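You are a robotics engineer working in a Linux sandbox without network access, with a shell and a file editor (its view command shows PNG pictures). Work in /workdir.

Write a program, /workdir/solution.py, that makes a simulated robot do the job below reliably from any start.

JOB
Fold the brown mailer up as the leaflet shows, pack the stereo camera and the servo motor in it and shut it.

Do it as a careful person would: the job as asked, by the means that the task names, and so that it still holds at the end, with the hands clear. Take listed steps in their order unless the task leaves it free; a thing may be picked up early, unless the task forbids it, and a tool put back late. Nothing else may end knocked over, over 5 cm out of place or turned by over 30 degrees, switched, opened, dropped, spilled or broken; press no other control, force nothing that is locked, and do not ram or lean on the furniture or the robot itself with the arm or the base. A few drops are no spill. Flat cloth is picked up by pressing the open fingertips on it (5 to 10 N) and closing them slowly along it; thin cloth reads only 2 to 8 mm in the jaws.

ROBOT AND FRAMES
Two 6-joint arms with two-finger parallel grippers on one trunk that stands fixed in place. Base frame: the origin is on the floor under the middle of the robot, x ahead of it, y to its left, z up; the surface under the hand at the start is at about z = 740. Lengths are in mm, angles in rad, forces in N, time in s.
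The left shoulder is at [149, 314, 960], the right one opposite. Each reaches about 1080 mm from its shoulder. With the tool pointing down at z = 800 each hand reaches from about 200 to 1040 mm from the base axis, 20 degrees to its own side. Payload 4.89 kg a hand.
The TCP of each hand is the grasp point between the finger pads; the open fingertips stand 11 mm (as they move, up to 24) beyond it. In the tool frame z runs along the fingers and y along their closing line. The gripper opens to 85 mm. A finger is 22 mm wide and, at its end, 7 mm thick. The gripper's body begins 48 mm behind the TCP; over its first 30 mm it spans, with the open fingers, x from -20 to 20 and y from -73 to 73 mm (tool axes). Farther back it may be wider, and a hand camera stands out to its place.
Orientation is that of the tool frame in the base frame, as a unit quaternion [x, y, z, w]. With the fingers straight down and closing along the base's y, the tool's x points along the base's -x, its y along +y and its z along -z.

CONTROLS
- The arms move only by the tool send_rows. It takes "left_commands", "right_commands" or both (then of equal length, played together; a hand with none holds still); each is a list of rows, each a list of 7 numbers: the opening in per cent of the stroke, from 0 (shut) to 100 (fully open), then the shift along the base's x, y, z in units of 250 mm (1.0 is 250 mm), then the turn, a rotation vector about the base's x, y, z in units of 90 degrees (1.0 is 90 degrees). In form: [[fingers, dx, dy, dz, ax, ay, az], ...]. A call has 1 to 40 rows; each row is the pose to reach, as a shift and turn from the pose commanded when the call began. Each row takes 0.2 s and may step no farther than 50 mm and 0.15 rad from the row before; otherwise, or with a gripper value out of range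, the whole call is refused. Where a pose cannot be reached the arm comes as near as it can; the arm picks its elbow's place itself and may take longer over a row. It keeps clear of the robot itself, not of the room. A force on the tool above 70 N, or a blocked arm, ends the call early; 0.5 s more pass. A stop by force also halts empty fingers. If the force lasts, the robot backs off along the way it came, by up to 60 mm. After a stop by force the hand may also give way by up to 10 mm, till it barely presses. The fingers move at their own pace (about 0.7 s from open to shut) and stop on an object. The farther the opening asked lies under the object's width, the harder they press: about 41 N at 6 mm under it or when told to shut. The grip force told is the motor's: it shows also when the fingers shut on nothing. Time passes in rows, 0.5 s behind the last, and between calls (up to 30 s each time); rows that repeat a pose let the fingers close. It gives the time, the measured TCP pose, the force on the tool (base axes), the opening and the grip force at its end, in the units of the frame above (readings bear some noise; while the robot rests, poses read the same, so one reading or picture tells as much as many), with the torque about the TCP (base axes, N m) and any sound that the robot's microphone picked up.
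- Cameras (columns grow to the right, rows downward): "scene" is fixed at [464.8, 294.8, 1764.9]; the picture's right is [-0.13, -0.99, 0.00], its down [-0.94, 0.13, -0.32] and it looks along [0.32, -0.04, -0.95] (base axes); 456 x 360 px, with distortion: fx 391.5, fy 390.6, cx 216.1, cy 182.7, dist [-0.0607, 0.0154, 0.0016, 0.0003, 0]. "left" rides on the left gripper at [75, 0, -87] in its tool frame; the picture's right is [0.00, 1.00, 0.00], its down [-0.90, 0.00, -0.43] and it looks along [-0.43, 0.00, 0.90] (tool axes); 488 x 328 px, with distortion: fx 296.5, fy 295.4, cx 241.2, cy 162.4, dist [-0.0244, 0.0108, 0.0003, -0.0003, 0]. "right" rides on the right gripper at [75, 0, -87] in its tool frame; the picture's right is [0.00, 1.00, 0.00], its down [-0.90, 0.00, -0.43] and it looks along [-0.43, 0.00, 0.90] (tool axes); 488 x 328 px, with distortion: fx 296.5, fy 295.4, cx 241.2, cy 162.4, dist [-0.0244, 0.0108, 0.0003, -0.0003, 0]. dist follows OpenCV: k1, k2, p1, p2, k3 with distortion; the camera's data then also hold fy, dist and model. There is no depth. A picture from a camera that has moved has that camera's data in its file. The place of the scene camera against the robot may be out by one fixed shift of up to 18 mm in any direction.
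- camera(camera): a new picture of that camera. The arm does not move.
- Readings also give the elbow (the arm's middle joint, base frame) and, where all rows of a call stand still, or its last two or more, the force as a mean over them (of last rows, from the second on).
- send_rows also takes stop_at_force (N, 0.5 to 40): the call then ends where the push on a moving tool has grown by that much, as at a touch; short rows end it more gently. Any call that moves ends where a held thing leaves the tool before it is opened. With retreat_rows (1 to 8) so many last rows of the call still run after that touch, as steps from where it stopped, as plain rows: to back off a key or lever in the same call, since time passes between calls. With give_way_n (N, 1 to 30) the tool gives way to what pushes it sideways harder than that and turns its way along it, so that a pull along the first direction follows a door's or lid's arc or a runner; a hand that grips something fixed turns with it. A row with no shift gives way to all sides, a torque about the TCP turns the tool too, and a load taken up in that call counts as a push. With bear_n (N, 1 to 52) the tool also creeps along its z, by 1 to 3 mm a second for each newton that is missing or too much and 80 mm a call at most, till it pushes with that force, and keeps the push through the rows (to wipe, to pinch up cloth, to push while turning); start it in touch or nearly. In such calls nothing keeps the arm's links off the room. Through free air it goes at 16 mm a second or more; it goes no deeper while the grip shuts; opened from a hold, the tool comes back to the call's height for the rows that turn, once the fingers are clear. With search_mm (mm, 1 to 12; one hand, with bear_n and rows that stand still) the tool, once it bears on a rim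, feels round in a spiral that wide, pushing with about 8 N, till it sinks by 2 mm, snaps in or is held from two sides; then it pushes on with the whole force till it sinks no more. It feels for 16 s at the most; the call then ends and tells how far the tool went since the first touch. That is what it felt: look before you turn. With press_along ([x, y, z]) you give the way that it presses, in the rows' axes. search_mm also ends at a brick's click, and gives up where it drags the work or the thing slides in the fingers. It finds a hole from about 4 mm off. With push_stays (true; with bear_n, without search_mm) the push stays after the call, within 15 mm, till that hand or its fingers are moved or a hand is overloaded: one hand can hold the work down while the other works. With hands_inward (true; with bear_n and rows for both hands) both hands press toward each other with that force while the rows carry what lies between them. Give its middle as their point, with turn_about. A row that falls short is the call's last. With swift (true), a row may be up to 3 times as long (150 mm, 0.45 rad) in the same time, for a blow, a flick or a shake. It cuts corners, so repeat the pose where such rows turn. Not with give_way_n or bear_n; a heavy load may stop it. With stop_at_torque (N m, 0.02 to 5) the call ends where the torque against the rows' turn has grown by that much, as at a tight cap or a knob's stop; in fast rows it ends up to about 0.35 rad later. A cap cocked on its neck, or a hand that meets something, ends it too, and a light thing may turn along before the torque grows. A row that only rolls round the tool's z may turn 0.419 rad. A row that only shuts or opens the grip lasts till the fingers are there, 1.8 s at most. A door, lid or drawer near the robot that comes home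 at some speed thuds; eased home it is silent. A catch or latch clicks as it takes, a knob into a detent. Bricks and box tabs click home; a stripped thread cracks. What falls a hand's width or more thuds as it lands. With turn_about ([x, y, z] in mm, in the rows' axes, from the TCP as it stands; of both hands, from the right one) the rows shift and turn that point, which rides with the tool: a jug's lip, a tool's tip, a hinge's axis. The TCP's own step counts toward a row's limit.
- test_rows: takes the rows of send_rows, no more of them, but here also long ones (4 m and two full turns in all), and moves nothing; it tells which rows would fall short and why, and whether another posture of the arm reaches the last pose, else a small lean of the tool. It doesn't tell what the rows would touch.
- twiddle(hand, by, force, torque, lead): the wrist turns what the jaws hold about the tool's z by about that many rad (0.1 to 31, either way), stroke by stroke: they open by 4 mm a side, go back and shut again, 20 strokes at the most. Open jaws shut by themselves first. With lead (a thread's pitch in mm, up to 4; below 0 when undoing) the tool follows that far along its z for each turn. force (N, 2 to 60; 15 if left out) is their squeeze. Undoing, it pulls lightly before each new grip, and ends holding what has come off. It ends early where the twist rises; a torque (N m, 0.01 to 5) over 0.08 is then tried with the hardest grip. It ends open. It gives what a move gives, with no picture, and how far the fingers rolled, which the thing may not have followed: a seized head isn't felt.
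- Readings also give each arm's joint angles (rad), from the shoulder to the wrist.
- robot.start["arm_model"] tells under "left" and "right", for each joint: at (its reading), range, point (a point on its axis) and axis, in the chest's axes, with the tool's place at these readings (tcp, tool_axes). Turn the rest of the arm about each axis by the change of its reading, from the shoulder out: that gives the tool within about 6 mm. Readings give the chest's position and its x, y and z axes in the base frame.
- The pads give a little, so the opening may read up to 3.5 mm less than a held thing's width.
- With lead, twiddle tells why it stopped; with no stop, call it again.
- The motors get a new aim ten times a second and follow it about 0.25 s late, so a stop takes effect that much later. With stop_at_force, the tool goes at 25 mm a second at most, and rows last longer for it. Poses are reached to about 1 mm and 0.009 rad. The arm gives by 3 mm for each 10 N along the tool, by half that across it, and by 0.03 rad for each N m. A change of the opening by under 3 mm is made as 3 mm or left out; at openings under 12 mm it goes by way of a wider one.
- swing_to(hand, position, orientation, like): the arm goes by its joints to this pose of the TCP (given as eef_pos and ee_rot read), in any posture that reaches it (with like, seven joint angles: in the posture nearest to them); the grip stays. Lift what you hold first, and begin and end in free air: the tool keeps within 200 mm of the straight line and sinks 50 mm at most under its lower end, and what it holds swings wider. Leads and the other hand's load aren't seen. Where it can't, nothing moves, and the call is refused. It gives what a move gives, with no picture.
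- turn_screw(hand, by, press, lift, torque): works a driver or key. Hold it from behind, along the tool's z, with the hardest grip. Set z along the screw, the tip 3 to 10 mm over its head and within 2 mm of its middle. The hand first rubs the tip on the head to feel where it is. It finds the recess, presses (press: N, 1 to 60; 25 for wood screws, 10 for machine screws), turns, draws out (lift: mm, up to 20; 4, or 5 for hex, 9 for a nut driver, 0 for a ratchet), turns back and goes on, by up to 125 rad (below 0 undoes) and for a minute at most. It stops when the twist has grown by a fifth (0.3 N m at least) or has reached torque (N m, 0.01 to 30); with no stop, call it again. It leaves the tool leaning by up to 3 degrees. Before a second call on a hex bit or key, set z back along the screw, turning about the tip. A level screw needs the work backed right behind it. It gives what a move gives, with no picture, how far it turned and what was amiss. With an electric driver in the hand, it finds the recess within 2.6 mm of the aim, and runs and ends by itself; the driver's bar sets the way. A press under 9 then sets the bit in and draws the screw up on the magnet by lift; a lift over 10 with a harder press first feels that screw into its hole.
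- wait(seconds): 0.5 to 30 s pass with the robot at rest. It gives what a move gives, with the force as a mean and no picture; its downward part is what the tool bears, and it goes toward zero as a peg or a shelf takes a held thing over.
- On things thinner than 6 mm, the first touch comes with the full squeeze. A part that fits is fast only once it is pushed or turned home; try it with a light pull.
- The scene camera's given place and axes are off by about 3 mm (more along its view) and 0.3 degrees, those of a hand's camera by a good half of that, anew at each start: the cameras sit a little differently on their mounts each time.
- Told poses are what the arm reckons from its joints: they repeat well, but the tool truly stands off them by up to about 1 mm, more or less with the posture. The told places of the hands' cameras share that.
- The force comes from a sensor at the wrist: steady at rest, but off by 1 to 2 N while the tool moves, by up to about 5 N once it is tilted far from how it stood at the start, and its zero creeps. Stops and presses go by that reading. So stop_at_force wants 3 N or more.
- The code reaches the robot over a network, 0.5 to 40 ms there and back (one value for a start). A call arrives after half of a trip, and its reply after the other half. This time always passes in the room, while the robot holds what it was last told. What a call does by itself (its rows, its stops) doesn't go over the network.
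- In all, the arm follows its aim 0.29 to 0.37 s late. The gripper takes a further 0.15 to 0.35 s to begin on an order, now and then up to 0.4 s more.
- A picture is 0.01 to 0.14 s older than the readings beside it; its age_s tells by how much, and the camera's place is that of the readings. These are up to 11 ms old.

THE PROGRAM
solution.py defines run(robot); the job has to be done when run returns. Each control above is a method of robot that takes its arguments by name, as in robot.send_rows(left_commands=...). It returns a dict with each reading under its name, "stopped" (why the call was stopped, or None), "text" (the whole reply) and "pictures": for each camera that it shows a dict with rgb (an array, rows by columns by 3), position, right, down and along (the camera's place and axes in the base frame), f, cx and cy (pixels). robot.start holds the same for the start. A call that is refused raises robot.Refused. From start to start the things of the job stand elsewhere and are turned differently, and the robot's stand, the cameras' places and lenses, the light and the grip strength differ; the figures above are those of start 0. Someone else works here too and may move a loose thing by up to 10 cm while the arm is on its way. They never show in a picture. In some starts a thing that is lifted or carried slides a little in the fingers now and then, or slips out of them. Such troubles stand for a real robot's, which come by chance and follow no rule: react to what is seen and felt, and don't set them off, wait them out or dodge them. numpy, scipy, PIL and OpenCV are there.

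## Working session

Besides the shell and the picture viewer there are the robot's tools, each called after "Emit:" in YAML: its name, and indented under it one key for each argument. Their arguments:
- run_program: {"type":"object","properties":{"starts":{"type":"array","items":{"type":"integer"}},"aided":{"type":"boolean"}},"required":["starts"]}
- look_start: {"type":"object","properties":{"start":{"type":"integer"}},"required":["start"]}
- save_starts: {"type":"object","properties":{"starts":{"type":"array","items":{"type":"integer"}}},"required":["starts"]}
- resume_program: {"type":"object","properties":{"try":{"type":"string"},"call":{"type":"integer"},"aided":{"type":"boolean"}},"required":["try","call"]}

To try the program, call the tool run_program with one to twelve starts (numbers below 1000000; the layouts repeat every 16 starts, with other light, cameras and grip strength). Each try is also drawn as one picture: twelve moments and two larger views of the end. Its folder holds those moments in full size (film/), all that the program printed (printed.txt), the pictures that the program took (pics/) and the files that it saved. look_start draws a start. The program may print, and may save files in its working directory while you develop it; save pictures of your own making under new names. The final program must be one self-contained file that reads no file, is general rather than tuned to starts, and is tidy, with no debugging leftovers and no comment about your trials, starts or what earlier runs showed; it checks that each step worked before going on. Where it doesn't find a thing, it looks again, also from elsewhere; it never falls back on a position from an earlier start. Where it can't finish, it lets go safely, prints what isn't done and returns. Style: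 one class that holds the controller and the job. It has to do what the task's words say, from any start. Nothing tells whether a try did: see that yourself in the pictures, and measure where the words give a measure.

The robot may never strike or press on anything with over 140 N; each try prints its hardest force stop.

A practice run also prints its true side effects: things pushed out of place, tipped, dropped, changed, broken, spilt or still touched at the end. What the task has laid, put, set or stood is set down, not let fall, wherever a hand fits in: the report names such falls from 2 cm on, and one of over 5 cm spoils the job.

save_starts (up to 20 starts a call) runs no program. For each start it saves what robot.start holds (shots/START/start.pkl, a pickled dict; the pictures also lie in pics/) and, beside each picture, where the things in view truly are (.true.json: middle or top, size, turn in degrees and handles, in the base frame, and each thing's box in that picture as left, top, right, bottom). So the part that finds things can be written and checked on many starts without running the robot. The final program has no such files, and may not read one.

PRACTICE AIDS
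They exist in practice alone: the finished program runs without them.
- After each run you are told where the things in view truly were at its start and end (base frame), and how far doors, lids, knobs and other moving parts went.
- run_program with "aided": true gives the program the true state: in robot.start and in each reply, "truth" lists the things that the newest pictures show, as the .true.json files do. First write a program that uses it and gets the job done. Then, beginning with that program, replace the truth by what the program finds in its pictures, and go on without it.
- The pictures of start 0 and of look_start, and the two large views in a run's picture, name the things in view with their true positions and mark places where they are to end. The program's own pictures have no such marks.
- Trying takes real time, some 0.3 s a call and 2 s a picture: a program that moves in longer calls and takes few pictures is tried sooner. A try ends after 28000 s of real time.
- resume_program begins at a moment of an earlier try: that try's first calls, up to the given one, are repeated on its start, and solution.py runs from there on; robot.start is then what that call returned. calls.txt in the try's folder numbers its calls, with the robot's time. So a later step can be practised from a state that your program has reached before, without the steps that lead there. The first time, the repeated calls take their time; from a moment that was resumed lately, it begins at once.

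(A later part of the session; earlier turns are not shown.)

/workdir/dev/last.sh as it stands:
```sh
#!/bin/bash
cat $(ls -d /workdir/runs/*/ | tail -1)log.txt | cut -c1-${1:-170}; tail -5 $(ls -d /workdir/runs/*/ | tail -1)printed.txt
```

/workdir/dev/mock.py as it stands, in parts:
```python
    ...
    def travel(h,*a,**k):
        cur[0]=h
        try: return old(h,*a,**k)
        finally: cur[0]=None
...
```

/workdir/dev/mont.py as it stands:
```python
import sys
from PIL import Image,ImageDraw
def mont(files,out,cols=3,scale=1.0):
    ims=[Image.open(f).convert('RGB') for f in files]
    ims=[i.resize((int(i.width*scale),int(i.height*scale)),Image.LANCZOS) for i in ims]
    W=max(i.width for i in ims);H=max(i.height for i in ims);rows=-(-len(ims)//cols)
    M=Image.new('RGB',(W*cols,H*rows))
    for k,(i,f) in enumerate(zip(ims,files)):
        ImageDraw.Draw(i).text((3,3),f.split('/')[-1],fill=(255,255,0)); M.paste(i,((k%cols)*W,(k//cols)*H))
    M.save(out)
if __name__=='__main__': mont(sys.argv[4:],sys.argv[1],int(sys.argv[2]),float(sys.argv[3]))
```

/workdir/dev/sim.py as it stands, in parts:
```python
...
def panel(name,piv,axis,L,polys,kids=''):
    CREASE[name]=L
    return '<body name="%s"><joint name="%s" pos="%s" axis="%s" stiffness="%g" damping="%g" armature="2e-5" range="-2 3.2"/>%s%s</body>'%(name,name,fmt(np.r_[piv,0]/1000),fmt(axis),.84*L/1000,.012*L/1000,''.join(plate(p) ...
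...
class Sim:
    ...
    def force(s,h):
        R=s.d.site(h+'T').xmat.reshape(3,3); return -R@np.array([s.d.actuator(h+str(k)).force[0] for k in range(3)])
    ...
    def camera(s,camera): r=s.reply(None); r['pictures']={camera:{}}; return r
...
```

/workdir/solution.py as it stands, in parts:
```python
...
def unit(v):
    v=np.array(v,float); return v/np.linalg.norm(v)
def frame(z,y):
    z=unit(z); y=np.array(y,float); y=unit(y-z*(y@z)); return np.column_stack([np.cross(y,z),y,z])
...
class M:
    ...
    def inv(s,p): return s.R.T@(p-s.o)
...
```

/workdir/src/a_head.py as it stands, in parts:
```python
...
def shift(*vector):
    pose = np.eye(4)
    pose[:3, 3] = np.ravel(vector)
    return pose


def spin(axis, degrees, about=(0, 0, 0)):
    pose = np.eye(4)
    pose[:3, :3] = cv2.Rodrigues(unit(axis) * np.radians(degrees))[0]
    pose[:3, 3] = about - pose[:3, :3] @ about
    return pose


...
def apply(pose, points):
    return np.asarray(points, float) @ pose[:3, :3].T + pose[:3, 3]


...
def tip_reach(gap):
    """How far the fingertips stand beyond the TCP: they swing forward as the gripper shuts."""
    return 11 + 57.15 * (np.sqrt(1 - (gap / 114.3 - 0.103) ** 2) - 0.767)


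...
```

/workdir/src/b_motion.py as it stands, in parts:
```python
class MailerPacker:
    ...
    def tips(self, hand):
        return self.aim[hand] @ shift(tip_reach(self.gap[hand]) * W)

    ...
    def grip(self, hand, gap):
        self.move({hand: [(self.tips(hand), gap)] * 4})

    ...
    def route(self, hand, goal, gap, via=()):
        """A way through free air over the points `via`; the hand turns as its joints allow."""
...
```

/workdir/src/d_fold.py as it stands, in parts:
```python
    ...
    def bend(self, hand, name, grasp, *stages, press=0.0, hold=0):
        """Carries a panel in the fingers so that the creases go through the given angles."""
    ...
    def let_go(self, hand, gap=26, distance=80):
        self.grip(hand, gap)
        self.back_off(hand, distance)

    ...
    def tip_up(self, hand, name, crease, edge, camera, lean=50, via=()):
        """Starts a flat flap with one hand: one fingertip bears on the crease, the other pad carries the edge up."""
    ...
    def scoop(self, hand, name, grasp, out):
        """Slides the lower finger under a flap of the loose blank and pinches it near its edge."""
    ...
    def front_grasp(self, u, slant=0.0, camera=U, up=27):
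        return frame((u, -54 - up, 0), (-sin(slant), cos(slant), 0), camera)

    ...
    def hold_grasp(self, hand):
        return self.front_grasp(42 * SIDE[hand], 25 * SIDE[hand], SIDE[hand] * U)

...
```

View /workdir/pics/m.png

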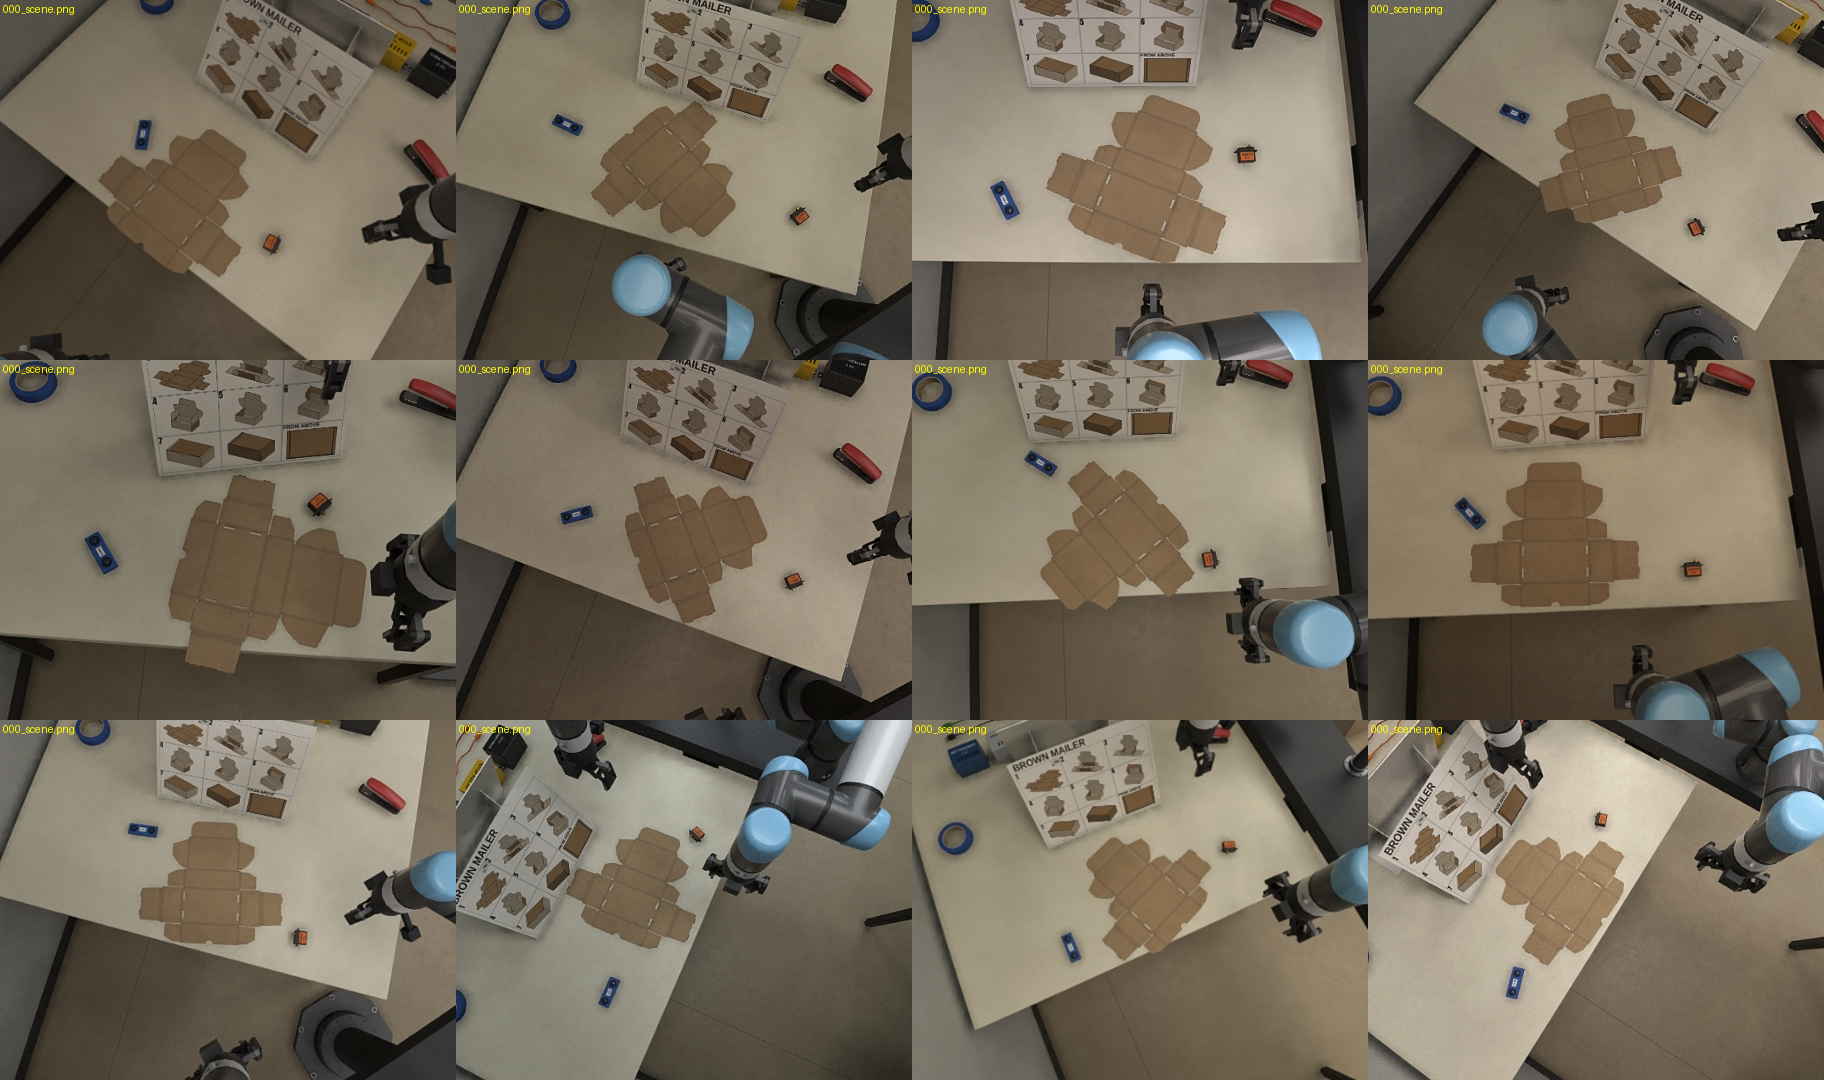

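```bash
cd /workdir; cat > dev/harness.py <<'E'


# ======================================================================= dev harness
import builtins, pickle, base64, traceback, time as _time
np.set_printoptions(precision=1, suppress=True, linewidth=200)
_log = open('log.txt', 'w')
def print(*a, **k):
    builtins.print(*a, **k, file=_log, flush=True)
SHORT = {n: ''.join(w[0] for w in n.split()) for n in CREASES}
TRUE = {'front wall': 'front', 'back wall': 'back', 'lid': 'lid', 'tuck flap': 'tuck'}
for _s in HANDS:
    for _a, _b in (('front ear', 'front ear'), ('back ear', 'back ear'), ('outer wall', 'outer'), ('wall top', 'top'), ('inner wall', 'inner'), ('lid wing', 'wing')):
        TRUE[f'{_s} {_a}'] = f'{_s} {_b}'
class Counted:
    def __init__(s, robot, n):
        s._r, s.n, s.start, s.Refused, s.truth = robot, n, dict(robot.start), robot.Refused, {}
        s.note(robot.start)
    def note(s, rep):
        t = rep.get('truth')
        if t:
            s.seen = {x['name']: x for x in (t.get('things', t) if isinstance(t, dict) else t)}
            s.truth.update(s.seen)
    def __getattr__(s, name):
        f = getattr(s._r, name)
        def call(**k):
            rep = f(**k); s.n += 1; s.note(rep)
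            more = [l for l in rep.get('text', '').split('\n') if l and not l.startswith(('left_', 'right_', 'chest', 'time_s', 'left joints', 'right joints'))]
            if name != 'camera' and more and not (len(more) == 1 and 'mean' in more[0]): print('   [%d]' % s.n, ' | '.join(more)[:260])
            return rep
        return call
class Dev(MailerPacker):
    verbose = False
    def stage(s, name):
        if s.skip and s.skip != name: return False
        s.skip = None
        if name == STOP: raise StopIteration
        pickle.dump((s.robot.n, {k: v for k, v in s.__dict__.items() if k not in ('robot', 'skip', 'verbose')} | {'now': {k: v for k, v in s.now.items() if k != 'pictures'}}, s.robot.truth), open('state_%s.pk' % name, 'wb'))
        print('== %s call %d t %.0f' % (name, s.robot.n, s.now['time_s']))
        return True
    def true_box(s):
        t = s.robot.truth['brown mailer']
        return shift(*t['centre'][:2], s.table + HALF_CARD) @ spin(W, t['yaw'])
    def true_folds(s):
        return {TRUE[n[13:]]: t['now'] for n, t in s.robot.seen.items() if n[13:] in TRUE}
    def tell(s, tag='', cam='scene'):
        s.robot.camera(camera=cam); s.told(tag)
    def told(s, tag=''):
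        if 'brown mailer' not in s.robot.truth: return
        D = np.linalg.inv(s.box) @ s.true_box(); t = s.robot.truth['brown mailer']
        print('  T', tag, ' '.join('%s%d' % (SHORT[k], a) for k, a in sorted(s.true_folds().items()) if abs(a) > 2), '| d', D[:2, 3], '%.0f' % np.degrees(np.arctan2(D[1, 0], D[0, 0])),
              'z%.0f tilt%s' % (t['centre'][2], t.get('tilt')), '' if 'brown mailer' in s.robot.seen else 'UNSEEN', *s.hands())
    def hands(s, which=None):
        return ['%s%s g%.1f' % (h[0].upper(), (s.box[:3, :3].T @ s.force(h)).round(0), s.now[h + '_finger_gap']) for h in which or HANDS if which or np.linalg.norm(s.force(h)) > 1.5]
    def move(s, ways, *a, **k):
        r = super().move(ways, *a, **k)
        if s.verbose:
            print('   m%d' % s.robot.n, *[apply(np.linalg.inv(s.box), s.tips(h)[:3, 3]) for h in ways], *s.hands(ways), *[x for x in s.hands() if x[0].lower() not in [h[0] for h in ways]])
        return r
    def peek(s, hand, eye, at, down=-W, via=()):
        """aim a hand camera (box frame)"""
        eye, at = apply(s.box, eye), apply(s.box, at)
        along = unit(at - eye); dn = s.box[:3, :3] @ np.array(down, float); dn = unit(dn - along * (dn @ along))
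        R = np.column_stack([np.cross(dn, along), dn, along]) @ np.array([[0, 1, 0], [-.903, 0, -.43], [-.43, 0, .903]])
        P = shift(eye - R @ [75, 0, -87]); P[:3, :3] = Rotation.from_matrix(R).as_matrix()
        s.travel(hand, P @ shift(tip_reach(s.gap[hand]) * W), s.gap[hand], via)
def run(robot):
    n, state, truth = pickle.loads(base64.b64decode(STATE)) if STATE else (0, None, {})
    r = Counted(robot, n)
    if state:
        r.truth = {**truth, **r.truth}; r.seen = r.truth
        b = Dev.__new__(Dev); b.__dict__.update(state); b.robot = r
    else:
        b = Dev(r)
    b.skip = RESUME
    try:
        script(b)
        b.skip = None; b.stage('end')
    except StopIteration:
        b.skip = None; globals()['STOP'] = None; b.stage(_STOP)
    except Exception:
        print(traceback.format_exc()[-900:])
E
cat > dev/build.py <<'E'
#!/usr/bin/env python3
"""build.py                      -> final solution.py
   build.py script.py [run stage] [-stop]  -> dev solution.py"""
import sys, glob, pickle, base64
src = ''.join(open(f).read() for f in sorted(glob.glob('/workdir/src/*.py'))).rstrip() + '\n'
args = [a for a in sys.argv[1:] if not a.startswith('-')]; stop = [a[1:] for a in sys.argv[1:] if a.startswith('-')]
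if args:
    src += open('/workdir/dev/harness.py').read() + open(args[0]).read()
    state, resume = '', None
    if len(args) > 1:
        d = glob.glob('/workdir/runs/%03d_*' % int(args[1]))[0]; resume = args[3] if len(args) > 3 else args[2]
        raw = open('%s/state_%s.pk' % (d, args[2]), 'rb').read(); state = base64.b64encode(raw).decode()
        print('resume try', d.split('/')[-1], 'call', pickle.loads(raw)[0])
    src += '\nSTATE = %r\nRESUME = %r\nSTOP = _STOP = %r\n' % (state, resume, stop[0] if stop else None)
compile(src, 'solution.py', 'exec')
open('/workdir/solution.py', 'w').write(src)
E
chmod +x dev/build.py
cat > dev/s1.py <<'E'
def script(b):
    b.box = b.true_box() if not b.skip else b.box
    spot = shift(410, 10, 741.5) @ spin(W, -90)
    if b.stage('park'):
        t = b.robot.truth['servo motor']; c = np.array(t['centre']); ax = spin(W, t['yaw'])[:3, 0]
        ax = ax if ax[0] < 0 else -ax
        g = frame((c[0], c[1], 744), -W, ax)
        b.travel('left', shift(100 * W) @ g, 75)
        b.move({'left': [(g, 75)]}, step=20)
        b.move({'left': [(g, 40)] * 5}); b.move({'left': [(g, 30)] * 3})
        print(b.hands(['left']))
        to = frame((245, 10, 744), -W, -U)
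        b.move({'left': [(shift(20 * W) @ g, 30)]}, step=10)
        b.move({'left': b.route('left', shift(20 * W) @ to, 30)}, step=20)
        b.move({'left': [(to, 30)]}, step=8)
        print(b.hands(['left']))
        b.let_go('left', 70, 150)
    if b.stage('tip'):
        b.verbose = True
        b.tip_up('left', "front", (-35, -54, 0), (-35, -112.5, 0), -U); b.tell('tipped')
    if b.stage('scoop'):
        b.verbose = True
        b.scoop('left', "front", b.front_grasp(-35, camera=-U), -V); b.tell('scooped')
    if b.stage('over'):
        b.verbose = True
        hand = 'left'
        grasp = b.hold_grasp(hand)
        shallow = b.front_grasp(-35, camera=-U, up=46)
        b.bend(hand, "front", shallow, {"front": 128}, hold=12); b.tell('over')
        b.bend(hand, "front", shallow, {"front": 56})
        b.grip(hand, 16); b.tell('loose')
        b.move({hand: [(b.panel("front") @ grasp, 16)] + [(b.panel("front") @ grasp, 0)] * 4}, step=10)
        b.bend(hand, "front", grasp, {"front": 68}); b.tell('deep')
E
dev/build.py dev/s1.py
```

```text
(no output)
```

Emit:
run_program:
  starts: [11]
  aided: true

```text
start 11: the program ran to its end; ended at 56 s after 28 calls; force stops 0; side effects: none; picture: runs/014_start11/film.png
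truly, at the start (base frame, mm): brown mailer middle [726.0, 93.0, 741.0], turned -52.0 degrees; stereo camera middle [968.0, -101.0, 750.0], turned -35.0 degrees; brown mailer inside top [730.0, 95.0, 743.0], turned -52.0 degrees; servo motor middle [513.0, 191.0, 749.0], turned 97.0 degrees; brown mailer left inner wall middle [613.0, 236.0, 741.0], turned to 0.0 degrees (shut 90.0, open 0.0); brown mailer left wall top middle [633.0, 211.0, 741.0], turned to 0.0 degrees (shut 90.0, open 0.0); mailer leaflet middle [787.0, -260.0, 873.0], turned 180.0 degrees; stapler arm middle [309.0, -340.0, 781.0], turned to -0.0 degrees (shut 0.0, open 9.0); brown mailer left outer wall middle [653.0, 185.0, 741.0], turned to -0.0 degrees (shut 90.0, open 0.0); brown mailer left front ear middle [595.0, 127.0, 741.0], turned to -0.0 degrees (shut 90.0, open 0.0); brown mailer left back ear middle [723.0, 229.0, 741.0], turned to 0.0 degrees (shut 90.0, open 0.0); stapler middle [310.0, -340.0, 756.0], turned 160.0 degrees; brown mailer right front ear middle [730.0, -44.0, 741.0], turned to -0.0 degrees (shut 90.0, open 0.0); brown mailer left lid wing middle [795.0, 273.0, 741.0], turned to 0.0 degrees (shut 90.0, open 0.0); brown mailer front wall middle [661.0, 41.0, 741.0], turned to 0.0 degrees (shut 90.0, open 0.0); wiring chart middle [790.0, -466.0, 880.0], turned 0.0 degrees
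truly, at the end (base frame, mm): brown mailer middle [728.0, 92.0, 742.0], turned -51.0 degrees; stereo camera middle [968.0, -101.0, 750.0], turned -35.0 degrees; brown mailer inside top [731.0, 95.0, 743.0], turned -51.0 degrees; servo motor middle [245.0, 10.0, 749.0], turned 180.0 degrees; brown mailer left front ear middle [596.0, 126.0, 742.0], turned to 0.0 degrees (shut 90.0, open 0.0); brown mailer front wall middle [663.0, 41.0, 742.0], turned to -0.1 degrees (shut 90.0, open 0.0); brown mailer left outer wall middle [654.0, 185.0, 742.0], turned to 0.0 degrees (shut 90.0, open 0.0); brown mailer left wall top middle [634.0, 210.0, 742.0], turned to -0.0 degrees (shut 90.0, open 0.0); brown mailer left inner wall middle [614.0, 236.0, 742.0], turned to -0.0 degrees (shut 90.0, open 0.0); brown mailer right front ear middle [731.0, -44.0, 742.0], turned to -0.0 degrees (shut 90.0, open 0.0); brown mailer left back ear middle [724.0, 228.0, 742.0], turned to 0.0 degrees (shut 90.0, open 0.0); brown mailer back wall middle [793.0, 144.0, 742.0], turned to 0.0 degrees (shut 90.0, open 0.0); brown mailer right outer wall middle [801.0, 0.0, 742.0], turned to 0.0 degrees (shut 90.0, open 0.0); brown mailer right wall top middle [822.0, -26.0, 742.0], turned to -0.0 degrees (shut 90.0, open 0.0); brown mailer right back ear middle [860.0, 58.0, 742.0], turned to 0.0 degrees (shut 90.0, open 0.0); brown mailer right inner wall middle [842.0, -51.0, 742.0], turned to -0.0 degrees (shut 90.0, open 0.0)
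truly, parts that move: brown mailer left inner wall turns from 90 (shut) to 0 (open) degrees: 0 at the start, 0 to 0 on the way, -0 at the end; brown mailer left wall top turns from 90 (shut) to 0 (open) degrees: 0 at the start, 0 to 0 on the way, -0 at the end; stapler arm turns from 0 (shut) to 9 (open) degrees: -0 at the start, -0 to -0 on the way, -0 at the end; brown mailer left outer wall turns from 90 (shut) to 0 (open) degrees: -0 at the start, -0 to -0 on the way, 0 at the end; brown mailer left front ear turns from 90 (shut) to 0 (open) degrees: -0 at the start, -0 to -0 on the way, 0 at the end; brown mailer left back ear turns from 90 (shut) to 0 (open) degrees: 0 at the start, 0 to 0 on the way, 0 at the end; brown mailer right front ear turns from 90 (shut) to 0 (open) degrees: -0 at the start, -0 to -0 on the way, -0 at the end; brown mailer left lid wing turns from 90 (shut) to 0 (open) degrees: 0 at the start, 0 to 0 on the way, 0 at the end
```

```bash
cd /workdir; dev/last.sh 220; ls runs/014*; tail -3 runs/014*/calls.txt
```

```text
== park call 0 t 0
['L[ 0. -0. -0.] g42.8']
['L[-0.  0. -0.] g42.8']
== tip call 9 t 18
   m10 [-35.  -86.   70.3] L[-0. -1.  0.] g61.3
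   m11 [-35.  -86.    4.3] L[ 0. -0.  0.] g60.8
   m12 [-35.  -86.   -3.2] L[-1. -1.  7.] g61.6
   m13 [-35.  -86.   -3.2] L[-1. -2.  6.] g52.9
   [14] stopped in row 4 (left hand): the held thing left the tool; the commanded pose is now the measured one
   m14 [-34.9 -85.1   5.9] L[-1. -0.  1.] g51.2
   m15 [-35.  -83.3  66.4] L[-2.  0. -1.] g61.3
  T tipped  | d [ 1. -2.] 1 z742 tilt0  L[-2.  0. -1.] g61.3
== scoop call 16 t 33
   m17 [ -35.  -107.1   70.1] L[ 3. -1.  2.] g44.5
   m18 [-35.  -72.1  20.1] L[ 3. -1.  1.] g44.5
   m19 [-35.  -72.1  20.1] L[ 3. -1.  1.] g0.0
  T scooped  | d [ 2. 11.] 1 z742 tilt0  L[ 3. -1.  1.] g0.0
== over call 20 t 41
   m21 [-35.  -25.7  36.2] L[-3.  0. -1.] g0.0
  T over  | d [ 2. 11.] 1 z742 tilt0  L[-3.  0. -1.] g0.0
   m23 [-35.  -79.7  38.1] L[ 2. -1.  1.] g0.0
   m24 [-35.  -79.7  38.1] L[ 2. -1.  1.] g16.0
  T loose  | d [ 2. 11.] 1 z742 tilt0  L[ 2. -1.  1.] g16.0
   m26 [-42.  -69.1  22.4] L[ 3. -3.  0.] g0.0
   m27 [-42.  -64.1  25. ] L[ 2. -3.  0.] g0.0
  T deep  | d [ 2. 11.] 1 z742 tilt0  L[ 2. -3.  0.] g0.0
== end call 28 t 56
calls.txt
film
film.png
log.txt
pics
printed.txt
solution.py
state_end.pk
state_over.pk
state_park.pk
state_scoop.pk
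state_tip.pk
26 55.0 s send_rows
27 56.0 s send_rows
28 56.0 s camera
```

```bash
cd /workdir; sed -i "s/'%s%s g%.1f' % (h\[0\].upper(), (s.box\[:3, :3\].T @ s.force(h)).round(0), s.now\[h + '_finger_gap'\])/'%s%s g%.1f\/%.0f' % (h[0].upper(), (s.box[:3, :3].T @ s.force(h)).round(0), s.now[h + '_finger_gap'], s.now[h + '_gripper_force'])/" dev/harness.py
cat > dev/s2.py <<'E'
def script(b):
    if b.stage('tip'):
        b.verbose = True
        b.peek('right', (130, -150, 120), (-35, -85, 0))
        hand='left'; crease, edge, camera = np.array((-35, -54, 0.)), np.array((-35, -112.5, 0.)), -U
        self=b
        length, out = np.linalg.norm(edge - crease), unit(edge - crease)
        axis = np.cross(out, W)
        span = length + 1 - FINGER
        rest = spin(axis, -2.2, crease + HALF_CARD * W) @ frame(edge - out * span / 2 + HALF_CARD * W, -W, camera)
        self.travel(hand, self.box @ shift(70 * W) @ rest, span + 8)
        self.move({hand: [(self.box @ shift(4 * W) @ rest, span + 8)]}, step=15)
        bearing = self.box @ shift(-4.5 * W)
        self.move({hand: [(bearing @ rest, span + 8)] * 2}, step=2)
        b.tell('down','right')
        self.move({hand: [(bearing @ rest, span + 3)] * 3 + [(bearing @ rest, span - 2)] * 4})
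        b.tell('shut','right')
        for angle in (3,6,9,13,18,25):
            self.move({hand: [(bearing @ spin(axis, angle, crease) @ rest, span - 2)]*2})
            b.tell(angle,'right')
E
dev/build.py dev/s2.py 14 tip
```

```text
resume try 014_start11 call 9
```

Emit:
resume_program:
  try: "014_start11"
  call: 9
  aided: true

```text
start 11: the program ran to its end; ended at 22 s after 1 calls; force stops 0; side effects: wd chart is still touched; mailer leaflet is still touched; picture: runs/015_start11/film.png
truly, at the start (base frame, mm): brown mailer middle [726.0, 93.0, 741.0], turned -52.0 degrees; stereo camera middle [968.0, -101.0, 750.0], turned -35.0 degrees; brown mailer inside top [730.0, 95.0, 743.0], turned -52.0 degrees; servo motor middle [513.0, 191.0, 749.0], turned 97.0 degrees; brown mailer left inner wall middle [613.0, 236.0, 741.0], turned to 0.0 degrees (shut 90.0, open 0.0); brown mailer left wall top middle [633.0, 211.0, 741.0], turned to 0.0 degrees (shut 90.0, open 0.0); mailer leaflet middle [787.0, -260.0, 873.0], turned 180.0 degrees; stapler arm middle [309.0, -340.0, 781.0], turned to -0.0 degrees (shut 0.0, open 9.0); brown mailer left outer wall middle [653.0, 185.0, 741.0], turned to -0.0 degrees (shut 90.0, open 0.0); brown mailer left front ear middle [595.0, 127.0, 741.0], turned to -0.0 degrees (shut 90.0, open 0.0); brown mailer left back ear middle [723.0, 229.0, 741.0], turned to 0.0 degrees (shut 90.0, open 0.0); stapler middle [310.0, -340.0, 756.0], turned 160.0 degrees; brown mailer right front ear middle [730.0, -44.0, 741.0], turned to -0.0 degrees (shut 90.0, open 0.0); brown mailer left lid wing middle [795.0, 273.0, 741.0], turned to 0.0 degrees (shut 90.0, open 0.0); brown mailer front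 wall middle [661.0, 41.0, 741.0], turned to 0.0 degrees (shut 90.0, open 0.0); wiring chart middle [790.0, -466.0, 880.0], turned 0.0 degrees
truly, at the end (base frame, mm): brown mailer middle [726.0, 93.0, 741.0], turned -52.0 degrees; stereo camera middle [968.0, -101.0, 750.0], turned -35.0 degrees; brown mailer inside top [730.0, 95.0, 743.0], turned -52.0 degrees; servo motor middle [245.0, 10.0, 749.0], turned 180.0 degrees; brown mailer right front ear middle [730.0, -44.0, 741.0], turned to -0.0 degrees (shut 90.0, open 0.0); brown mailer front wall middle [661.0, 41.0, 741.0], turned to 0.0 degrees (shut 90.0, open 0.0); brown mailer right outer wall middle [800.0, 0.0, 741.0], turned to -0.0 degrees (shut 90.0, open 0.0); brown mailer right wall top middle [820.0, -26.0, 741.0], turned to 0.0 degrees (shut 90.0, open 0.0); brown mailer right inner wall middle [840.0, -51.0, 741.0], turned to 0.0 degrees (shut 90.0, open 0.0); brown mailer left front ear middle [595.0, 127.0, 741.0], turned to -0.0 degrees (shut 90.0, open 0.0); mailer leaflet middle [794.0, -297.0, 873.0], turned 178.0 degrees; brown mailer right back ear middle [858.0, 58.0, 741.0], turned to 0.0 degrees (shut 90.0, open 0.0); brown mailer left outer wall middle [653.0, 185.0, 741.0], turned to -0.0 degrees (shut 90.0, open 0.0); brown mailer back wall middle [792.0, 145.0, 741.0], turned to -0.0 degrees (shut 90.0, open 0.0); brown mailer left wall top middle [633.0, 211.0, 741.0], turned to 0.0 degrees (shut 90.0, open 0.0); brown mailer left inner wall middle [613.0, 236.0, 741.0], turned to 0.0 degrees (shut 90.0, open 0.0)
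truly, parts that move: brown mailer left inner wall turns from 90 (shut) to 0 (open) degrees: 0 at the start, 0 to 0 on the way, 0 at the end; brown mailer left wall top turns from 90 (shut) to 0 (open) degrees: 0 at the start, 0 to 0 on the way, 0 at the end; stapler arm turns from 0 (shut) to 9 (open) degrees: -0 at the start, -0 to -0 on the way, -0 at the end; brown mailer left outer wall turns from 90 (shut) to 0 (open) degrees: -0 at the start, -0 to -0 on the way, -0 at the end; brown mailer left front ear turns from 90 (shut) to 0 (open) degrees: -0 at the start, -0 to -0 on the way, -0 at the end; brown mailer left back ear turns from 90 (shut) to 0 (open) degrees: 0 at the start, 0 to 0 on the way, 0 at the end; brown mailer right front ear turns from 90 (shut) to 0 (open) degrees: -0 at the start, -0 to -0 on the way, -0 at the end; brown mailer left lid wing turns from 90 (shut) to 0 (open) degrees: 0 at the start, 0 to 0 on the way, 0 at the end
```

```bash
cd /workdir; dev/last.sh 220; python dev/mont.py pics/m.png 4 1.0 $(ls runs/015*/pics/*right.png | tail -8)
```

```text
== tip call 9 t 18
   [10] the right forearm leant on something, up to 39 N | hardest press of base, trunk or arm so far: 47 N | stops so far: 1 | stopped in row 16 (right hand): the arm was blocked (forearm on something outside); the comm
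   m10 [  75.  -187.6  111. ] R[3. 1. 1.] g85.1/0
Traceback (most recent call last):
  File "solution.py", line 409, in run
    script(b)
    ~~~~~~^^^
  File "solution.py", line 418, in script
    b.peek('right', (130, -150, 120), (-35, -85, 0))
    ~~~~~~^^^^^^^^^^^^^^^^^^^^^^^^^^^^^^^^^^^^^^^^^^
  File "solution.py", line 398, in peek
    s.travel(hand, P @ shift(tip_reach(s.gap[hand]) * W), s.gap[hand], via)
    ~~~~~~~~^^^^^^^^^^^^^^^^^^^^^^^^^^^^^^^^^^^^^^^^^^^^^^^^^^^^^^^^^^^^^^^
  File "solution.py", line 194, in travel
    raise RuntimeError(f"the {hand} hand met something on its way")
RuntimeError: the right hand met something on its way
ls: cannot access 'runs/015*/pics/*right.png': No such file or directory
Traceback (most recent call last):
  File "/workdir/dev/mont.py", line 11, in <module>
    if __name__=='__main__': mont(sys.argv[4:],sys.argv[1],int(sys.argv[2]),float(sys.argv[3]))
                             ~~~~^^^^^^^^^^^^^^^^^^^^^^^^^^^^^^^^^^^^^^^^^^^^^^^^^^^^^^^^^^^^^^
  File "/workdir/dev/mont.py", line 6, in mont
    W=max(i.width for i in ims);H=max(i.height for i in ims);rows=-(-len(ims)//cols)
ValueError: max() iterable argument is empty
```

View /workdir/pics/m.png

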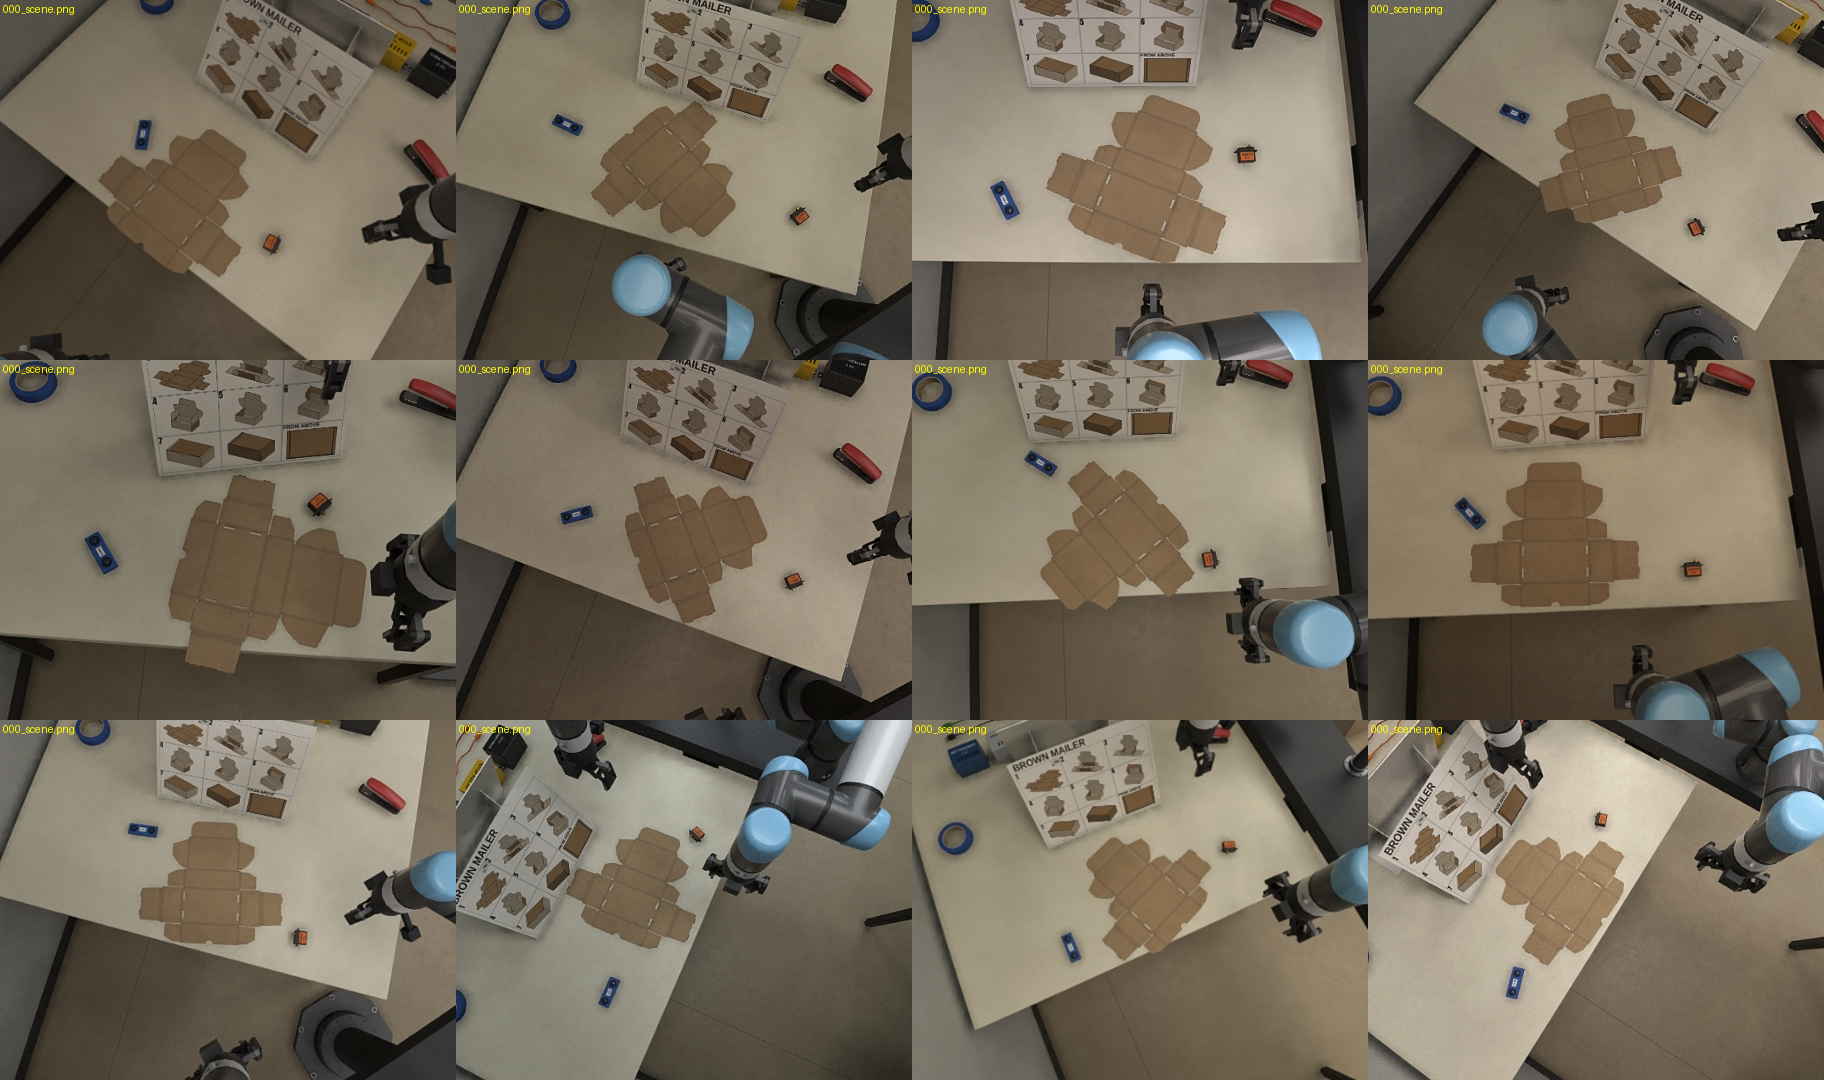

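```bash
cd /workdir; sed -i "/b.peek/d; s/,'right')/,'left')/" dev/s2.py; dev/build.py dev/s2.py 14 tip
cat > dev/pm.sh <<'E'
#!/bin/bash
# pm.sh pattern n cols scale : montage of last n pics of last run
d=$(ls -d /workdir/runs/*/ | tail -1); rm -f /workdir/pics/m.png
python /workdir/dev/mont.py /workdir/pics/m.png ${3:-3} ${4:-1.0} $(ls ${d}pics/*$1*.png | tail -${2:-6})
E
chmod +x dev/pm.sh
```

```text
resume try 014_start11 call 9
```

Emit:
resume_program:
  try: "014_start11"
  call: 9
  aided: true

```text
start 11: the program ran to its end; ended at 34 s after 18 calls; force stops 0; side effects: parts mailer front is still touched; picture: runs/016_start11/film.png
truly, at the start (base frame, mm): brown mailer middle [726.0, 93.0, 741.0], turned -52.0 degrees; stereo camera middle [968.0, -101.0, 750.0], turned -35.0 degrees; brown mailer inside top [730.0, 95.0, 743.0], turned -52.0 degrees; servo motor middle [513.0, 191.0, 749.0], turned 97.0 degrees; brown mailer left inner wall middle [613.0, 236.0, 741.0], turned to 0.0 degrees (shut 90.0, open 0.0); brown mailer left wall top middle [633.0, 211.0, 741.0], turned to 0.0 degrees (shut 90.0, open 0.0); mailer leaflet middle [787.0, -260.0, 873.0], turned 180.0 degrees; stapler arm middle [309.0, -340.0, 781.0], turned to -0.0 degrees (shut 0.0, open 9.0); brown mailer left outer wall middle [653.0, 185.0, 741.0], turned to -0.0 degrees (shut 90.0, open 0.0); brown mailer left front ear middle [595.0, 127.0, 741.0], turned to -0.0 degrees (shut 90.0, open 0.0); brown mailer left back ear middle [723.0, 229.0, 741.0], turned to 0.0 degrees (shut 90.0, open 0.0); stapler middle [310.0, -340.0, 756.0], turned 160.0 degrees; brown mailer right front ear middle [730.0, -44.0, 741.0], turned to -0.0 degrees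 (shut 90.0, open 0.0); brown mailer left lid wing middle [795.0, 273.0, 741.0], turned to 0.0 degrees (shut 90.0, open 0.0); brown mailer front wall middle [661.0, 41.0, 741.0], turned to 0.0 degrees (shut 90.0, open 0.0); wiring chart middle [790.0, -466.0, 880.0], turned 0.0 degrees
truly, at the end (base frame, mm): brown mailer middle [728.0, 93.0, 742.0], turned -52.0 degrees; stereo camera middle [968.0, -101.0, 750.0], turned -35.0 degrees; brown mailer inside top [731.0, 95.0, 743.0], turned -52.0 degrees; servo motor middle [245.0, 10.0, 749.0], turned 180.0 degrees; brown mailer front wall middle [662.0, 41.0, 742.0], turned to 0.1 degrees (shut 90.0, open 0.0); brown mailer left front ear middle [596.0, 127.0, 742.0], turned to 0.0 degrees (shut 90.0, open 0.0); brown mailer left outer wall middle [654.0, 185.0, 742.0], turned to 0.0 degrees (shut 90.0, open 0.0); brown mailer right front ear middle [731.0, -44.0, 742.0], turned to 0.0 degrees (shut 90.0, open 0.0); brown mailer back wall middle [793.0, 145.0, 742.0], turned to -0.0 degrees (shut 90.0, open 0.0); brown mailer right outer wall middle [801.0, 0.0, 742.0], turned to 0.0 degrees (shut 90.0, open 0.0); brown mailer left back ear middle [724.0, 229.0, 742.0], turned to 0.0 degrees (shut 90.0, open 0.0); brown mailer right wall top middle [821.0, -26.0, 742.0], turned to -0.0 degrees (shut 90.0, open 0.0); brown mailer right back ear middle [859.0, 58.0, 742.0], turned to 0.0 degrees (shut 90.0, open 0.0); brown mailer right inner wall middle [841.0, -51.0, 742.0], turned to -0.0 degrees (shut 90.0, open 0.0); brown mailer lid middle [857.0, 195.0, 742.0], turned to -0.0 degrees (shut 90.0, open 0.0); brown mailer left lid wing middle [796.0, 273.0, 742.0], turned to 0.0 degrees (shut 90.0, open 0.0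)
truly, parts that move: brown mailer left inner wall turns from 90 (shut) to 0 (open) degrees: 0 at the start, 0 to 0 on the way, -0 at the end; brown mailer left wall top turns from 90 (shut) to 0 (open) degrees: 0 at the start, 0 to 0 on the way, -0 at the end; stapler arm turns from 0 (shut) to 9 (open) degrees: -0 at the start, -0 to -0 on the way, -0 at the end; brown mailer left outer wall turns from 90 (shut) to 0 (open) degrees: -0 at the start, -0 to -0 on the way, 0 at the end; brown mailer left front ear turns from 90 (shut) to 0 (open) degrees: -0 at the start, -0 to -0 on the way, 0 at the end; brown mailer left back ear turns from 90 (shut) to 0 (open) degrees: 0 at the start, 0 to 0 on the way, 0 at the end; brown mailer right front ear turns from 90 (shut) to 0 (open) degrees: -0 at the start, -0 to -0 on the way, 0 at the end; brown mailer left lid wing turns from 90 (shut) to 0 (open) degrees: 0 at the start, 0 to 0 on the way, 0 at the end
```

```bash
cd /workdir; dev/last.sh 220; dev/pm.sh left 8 4 0.9
```

```text
== tip call 9 t 18
   m10 [-35.  -86.   70.3] L[-0. -1.  0.] g61.3/0
   m11 [-35.  -86.    4.3] L[ 0. -1.  1.] g60.8/0
   m12 [-35.  -86.   -4.2] L[-2. -1.  9.] g61.9/2
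  T down  | d [0.6 0.8] 0 z741 tilt0  L[-2. -1.  9.] g61.9/2
   m14 [-35.  -86.   -4.2] L[-0. -4.  9.] g52.9/8
  T shut  | d [1.4 0.2] 0 z742 tilt0  L[-0. -4.  9.] g52.9/8
   m16 [-35.  -85.9  -2.6] L[-0. -0.  6.] g52.1/5
  T 3 f2 | d [1.2 1.6] 1 z741 tilt0  L[-0. -0.  6.] g52.1/5
   [18] stopped in row 2 (left hand): the held thing left the tool; the commanded pose is now the measured one
   m18 [-34.4 -85.2   3. ] L[-0. -0.  2.] g51.2/0
  T 6  | d [1.2 1.6] 0 z741 tilt0  L[-0. -0.  2.] g51.2/0
   m20 [-35.  -85.5   0.8] L[-3.  1.  7.] g52.1/1
  T 9  | d [1.2 1.6] 0 z742 tilt0  L[-3.  1.  7.] g52.1/1
   m22 [-35.  -85.1   3. ] L[-2.  1.  6.] g51.5/1
  T 13  | d [1.2 1.6] 0 z741 tilt0  L[-2.  1.  6.] g51.5/1
   m24 [-35.  -84.3   5.6] L[-1.  1.  5.] g51.5/1
  T 18  | d [1.2 1.6] 0 z742 tilt0  L[-1.  1.  5.] g51.5/1
   m26 [-35.  -82.9   9.3] L[-1.  1.  3.] g51.5/0
  T 25  | d [1.2 1.6] 0 z742 tilt0  L[-1.  1.  3.] g51.5/0
== end call 27 t 34
```

View /workdir/pics/m.png

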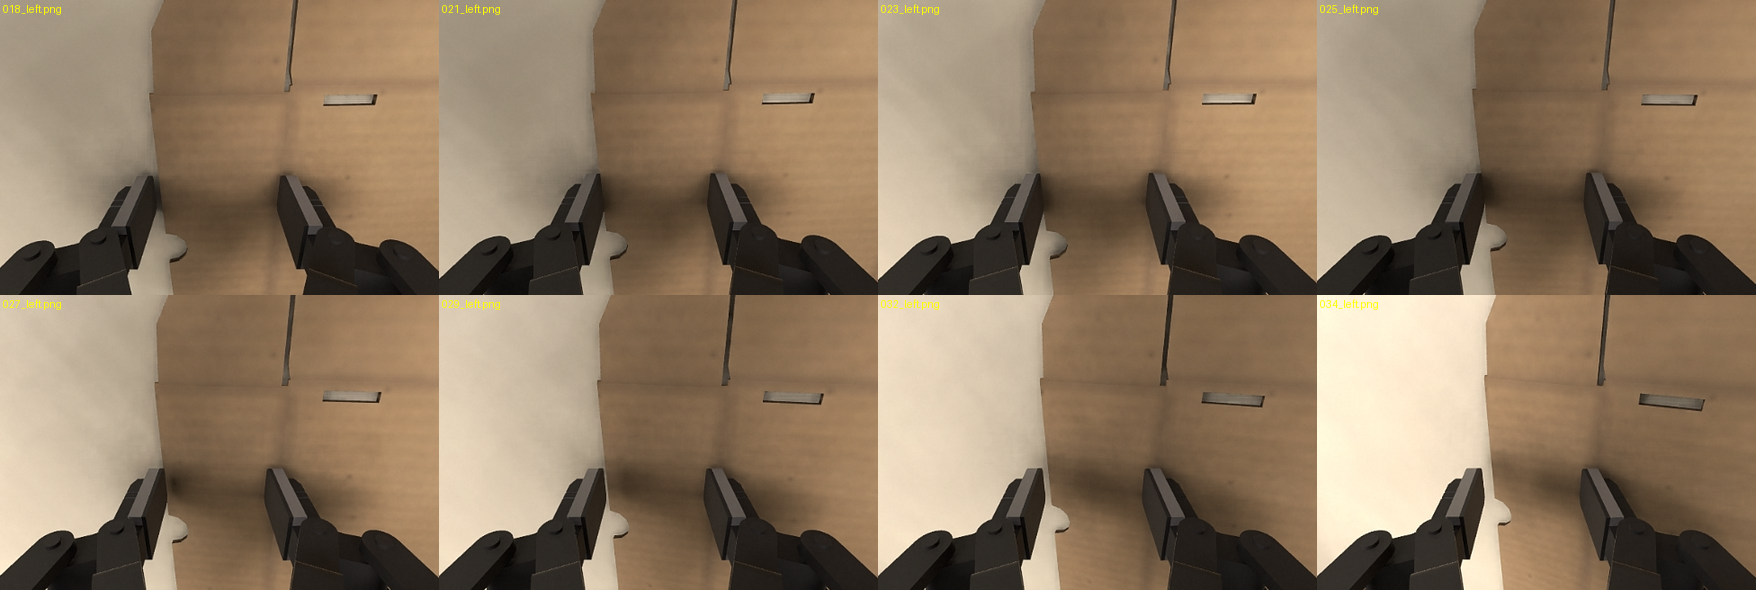

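```bash
cd /workdir; cat > dev/s2.py <<'E'
def tip(self, crease, edge, camera, depth, squeeze, extra=0, tilt=-2.2, angles=(4,8,14,25,40,50)):
    hand='left'; b=self; crease=np.array(crease,float); edge=np.array(edge,float)
    length, out = np.linalg.norm(edge - crease), unit(edge - crease)
    axis = np.cross(out, W)
    span = length + 1 - FINGER + extra
    rest = spin(axis, tilt, crease + HALF_CARD * W) @ frame(edge - out * span / 2 + HALF_CARD * W, -W, camera)
    b.verbose=False
    self.travel(hand, self.box @ shift(70 * W) @ rest, span + 6)
    self.move({hand: [(self.box @ shift(4 * W) @ rest, span + 6)]}, step=15)
    bearing = self.box @ shift(-depth * W)
    self.move({hand: [(bearing @ rest, span + 6)] * 2}, step=2); print(b.hands(['left']))
    self.move({hand: [(bearing @ rest, span + 1)] * 3 + [(bearing @ rest, span - squeeze)] * 4})
    b.tell('shut','left')
    for angle in angles:
        r=self.move({hand: [(bearing @ spin(axis, angle, crease) @ rest, span - squeeze)]*2},turn=3)
        b.tell(angle,'left')
        if r: break
    b.move({hand:[(shift(8*W)@b.tips(hand),span+8)]*4+[(shift(60*W)@b.tips(hand),span+8)]})
    b.tell('after','left'); b.box=b.true_box()
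def script(b):
    if b.stage('tip'):
        tip(b,(-35,-54,0),(-35,-112.5,0),-U,8.5,5)
        tip(b,(-154,0,0),(-211,0,0),-V,12,7,angles=(4,10,20,35))
E
dev/build.py dev/s2.py 14 tip
```

```text
resume try 014_start11 call 9
```

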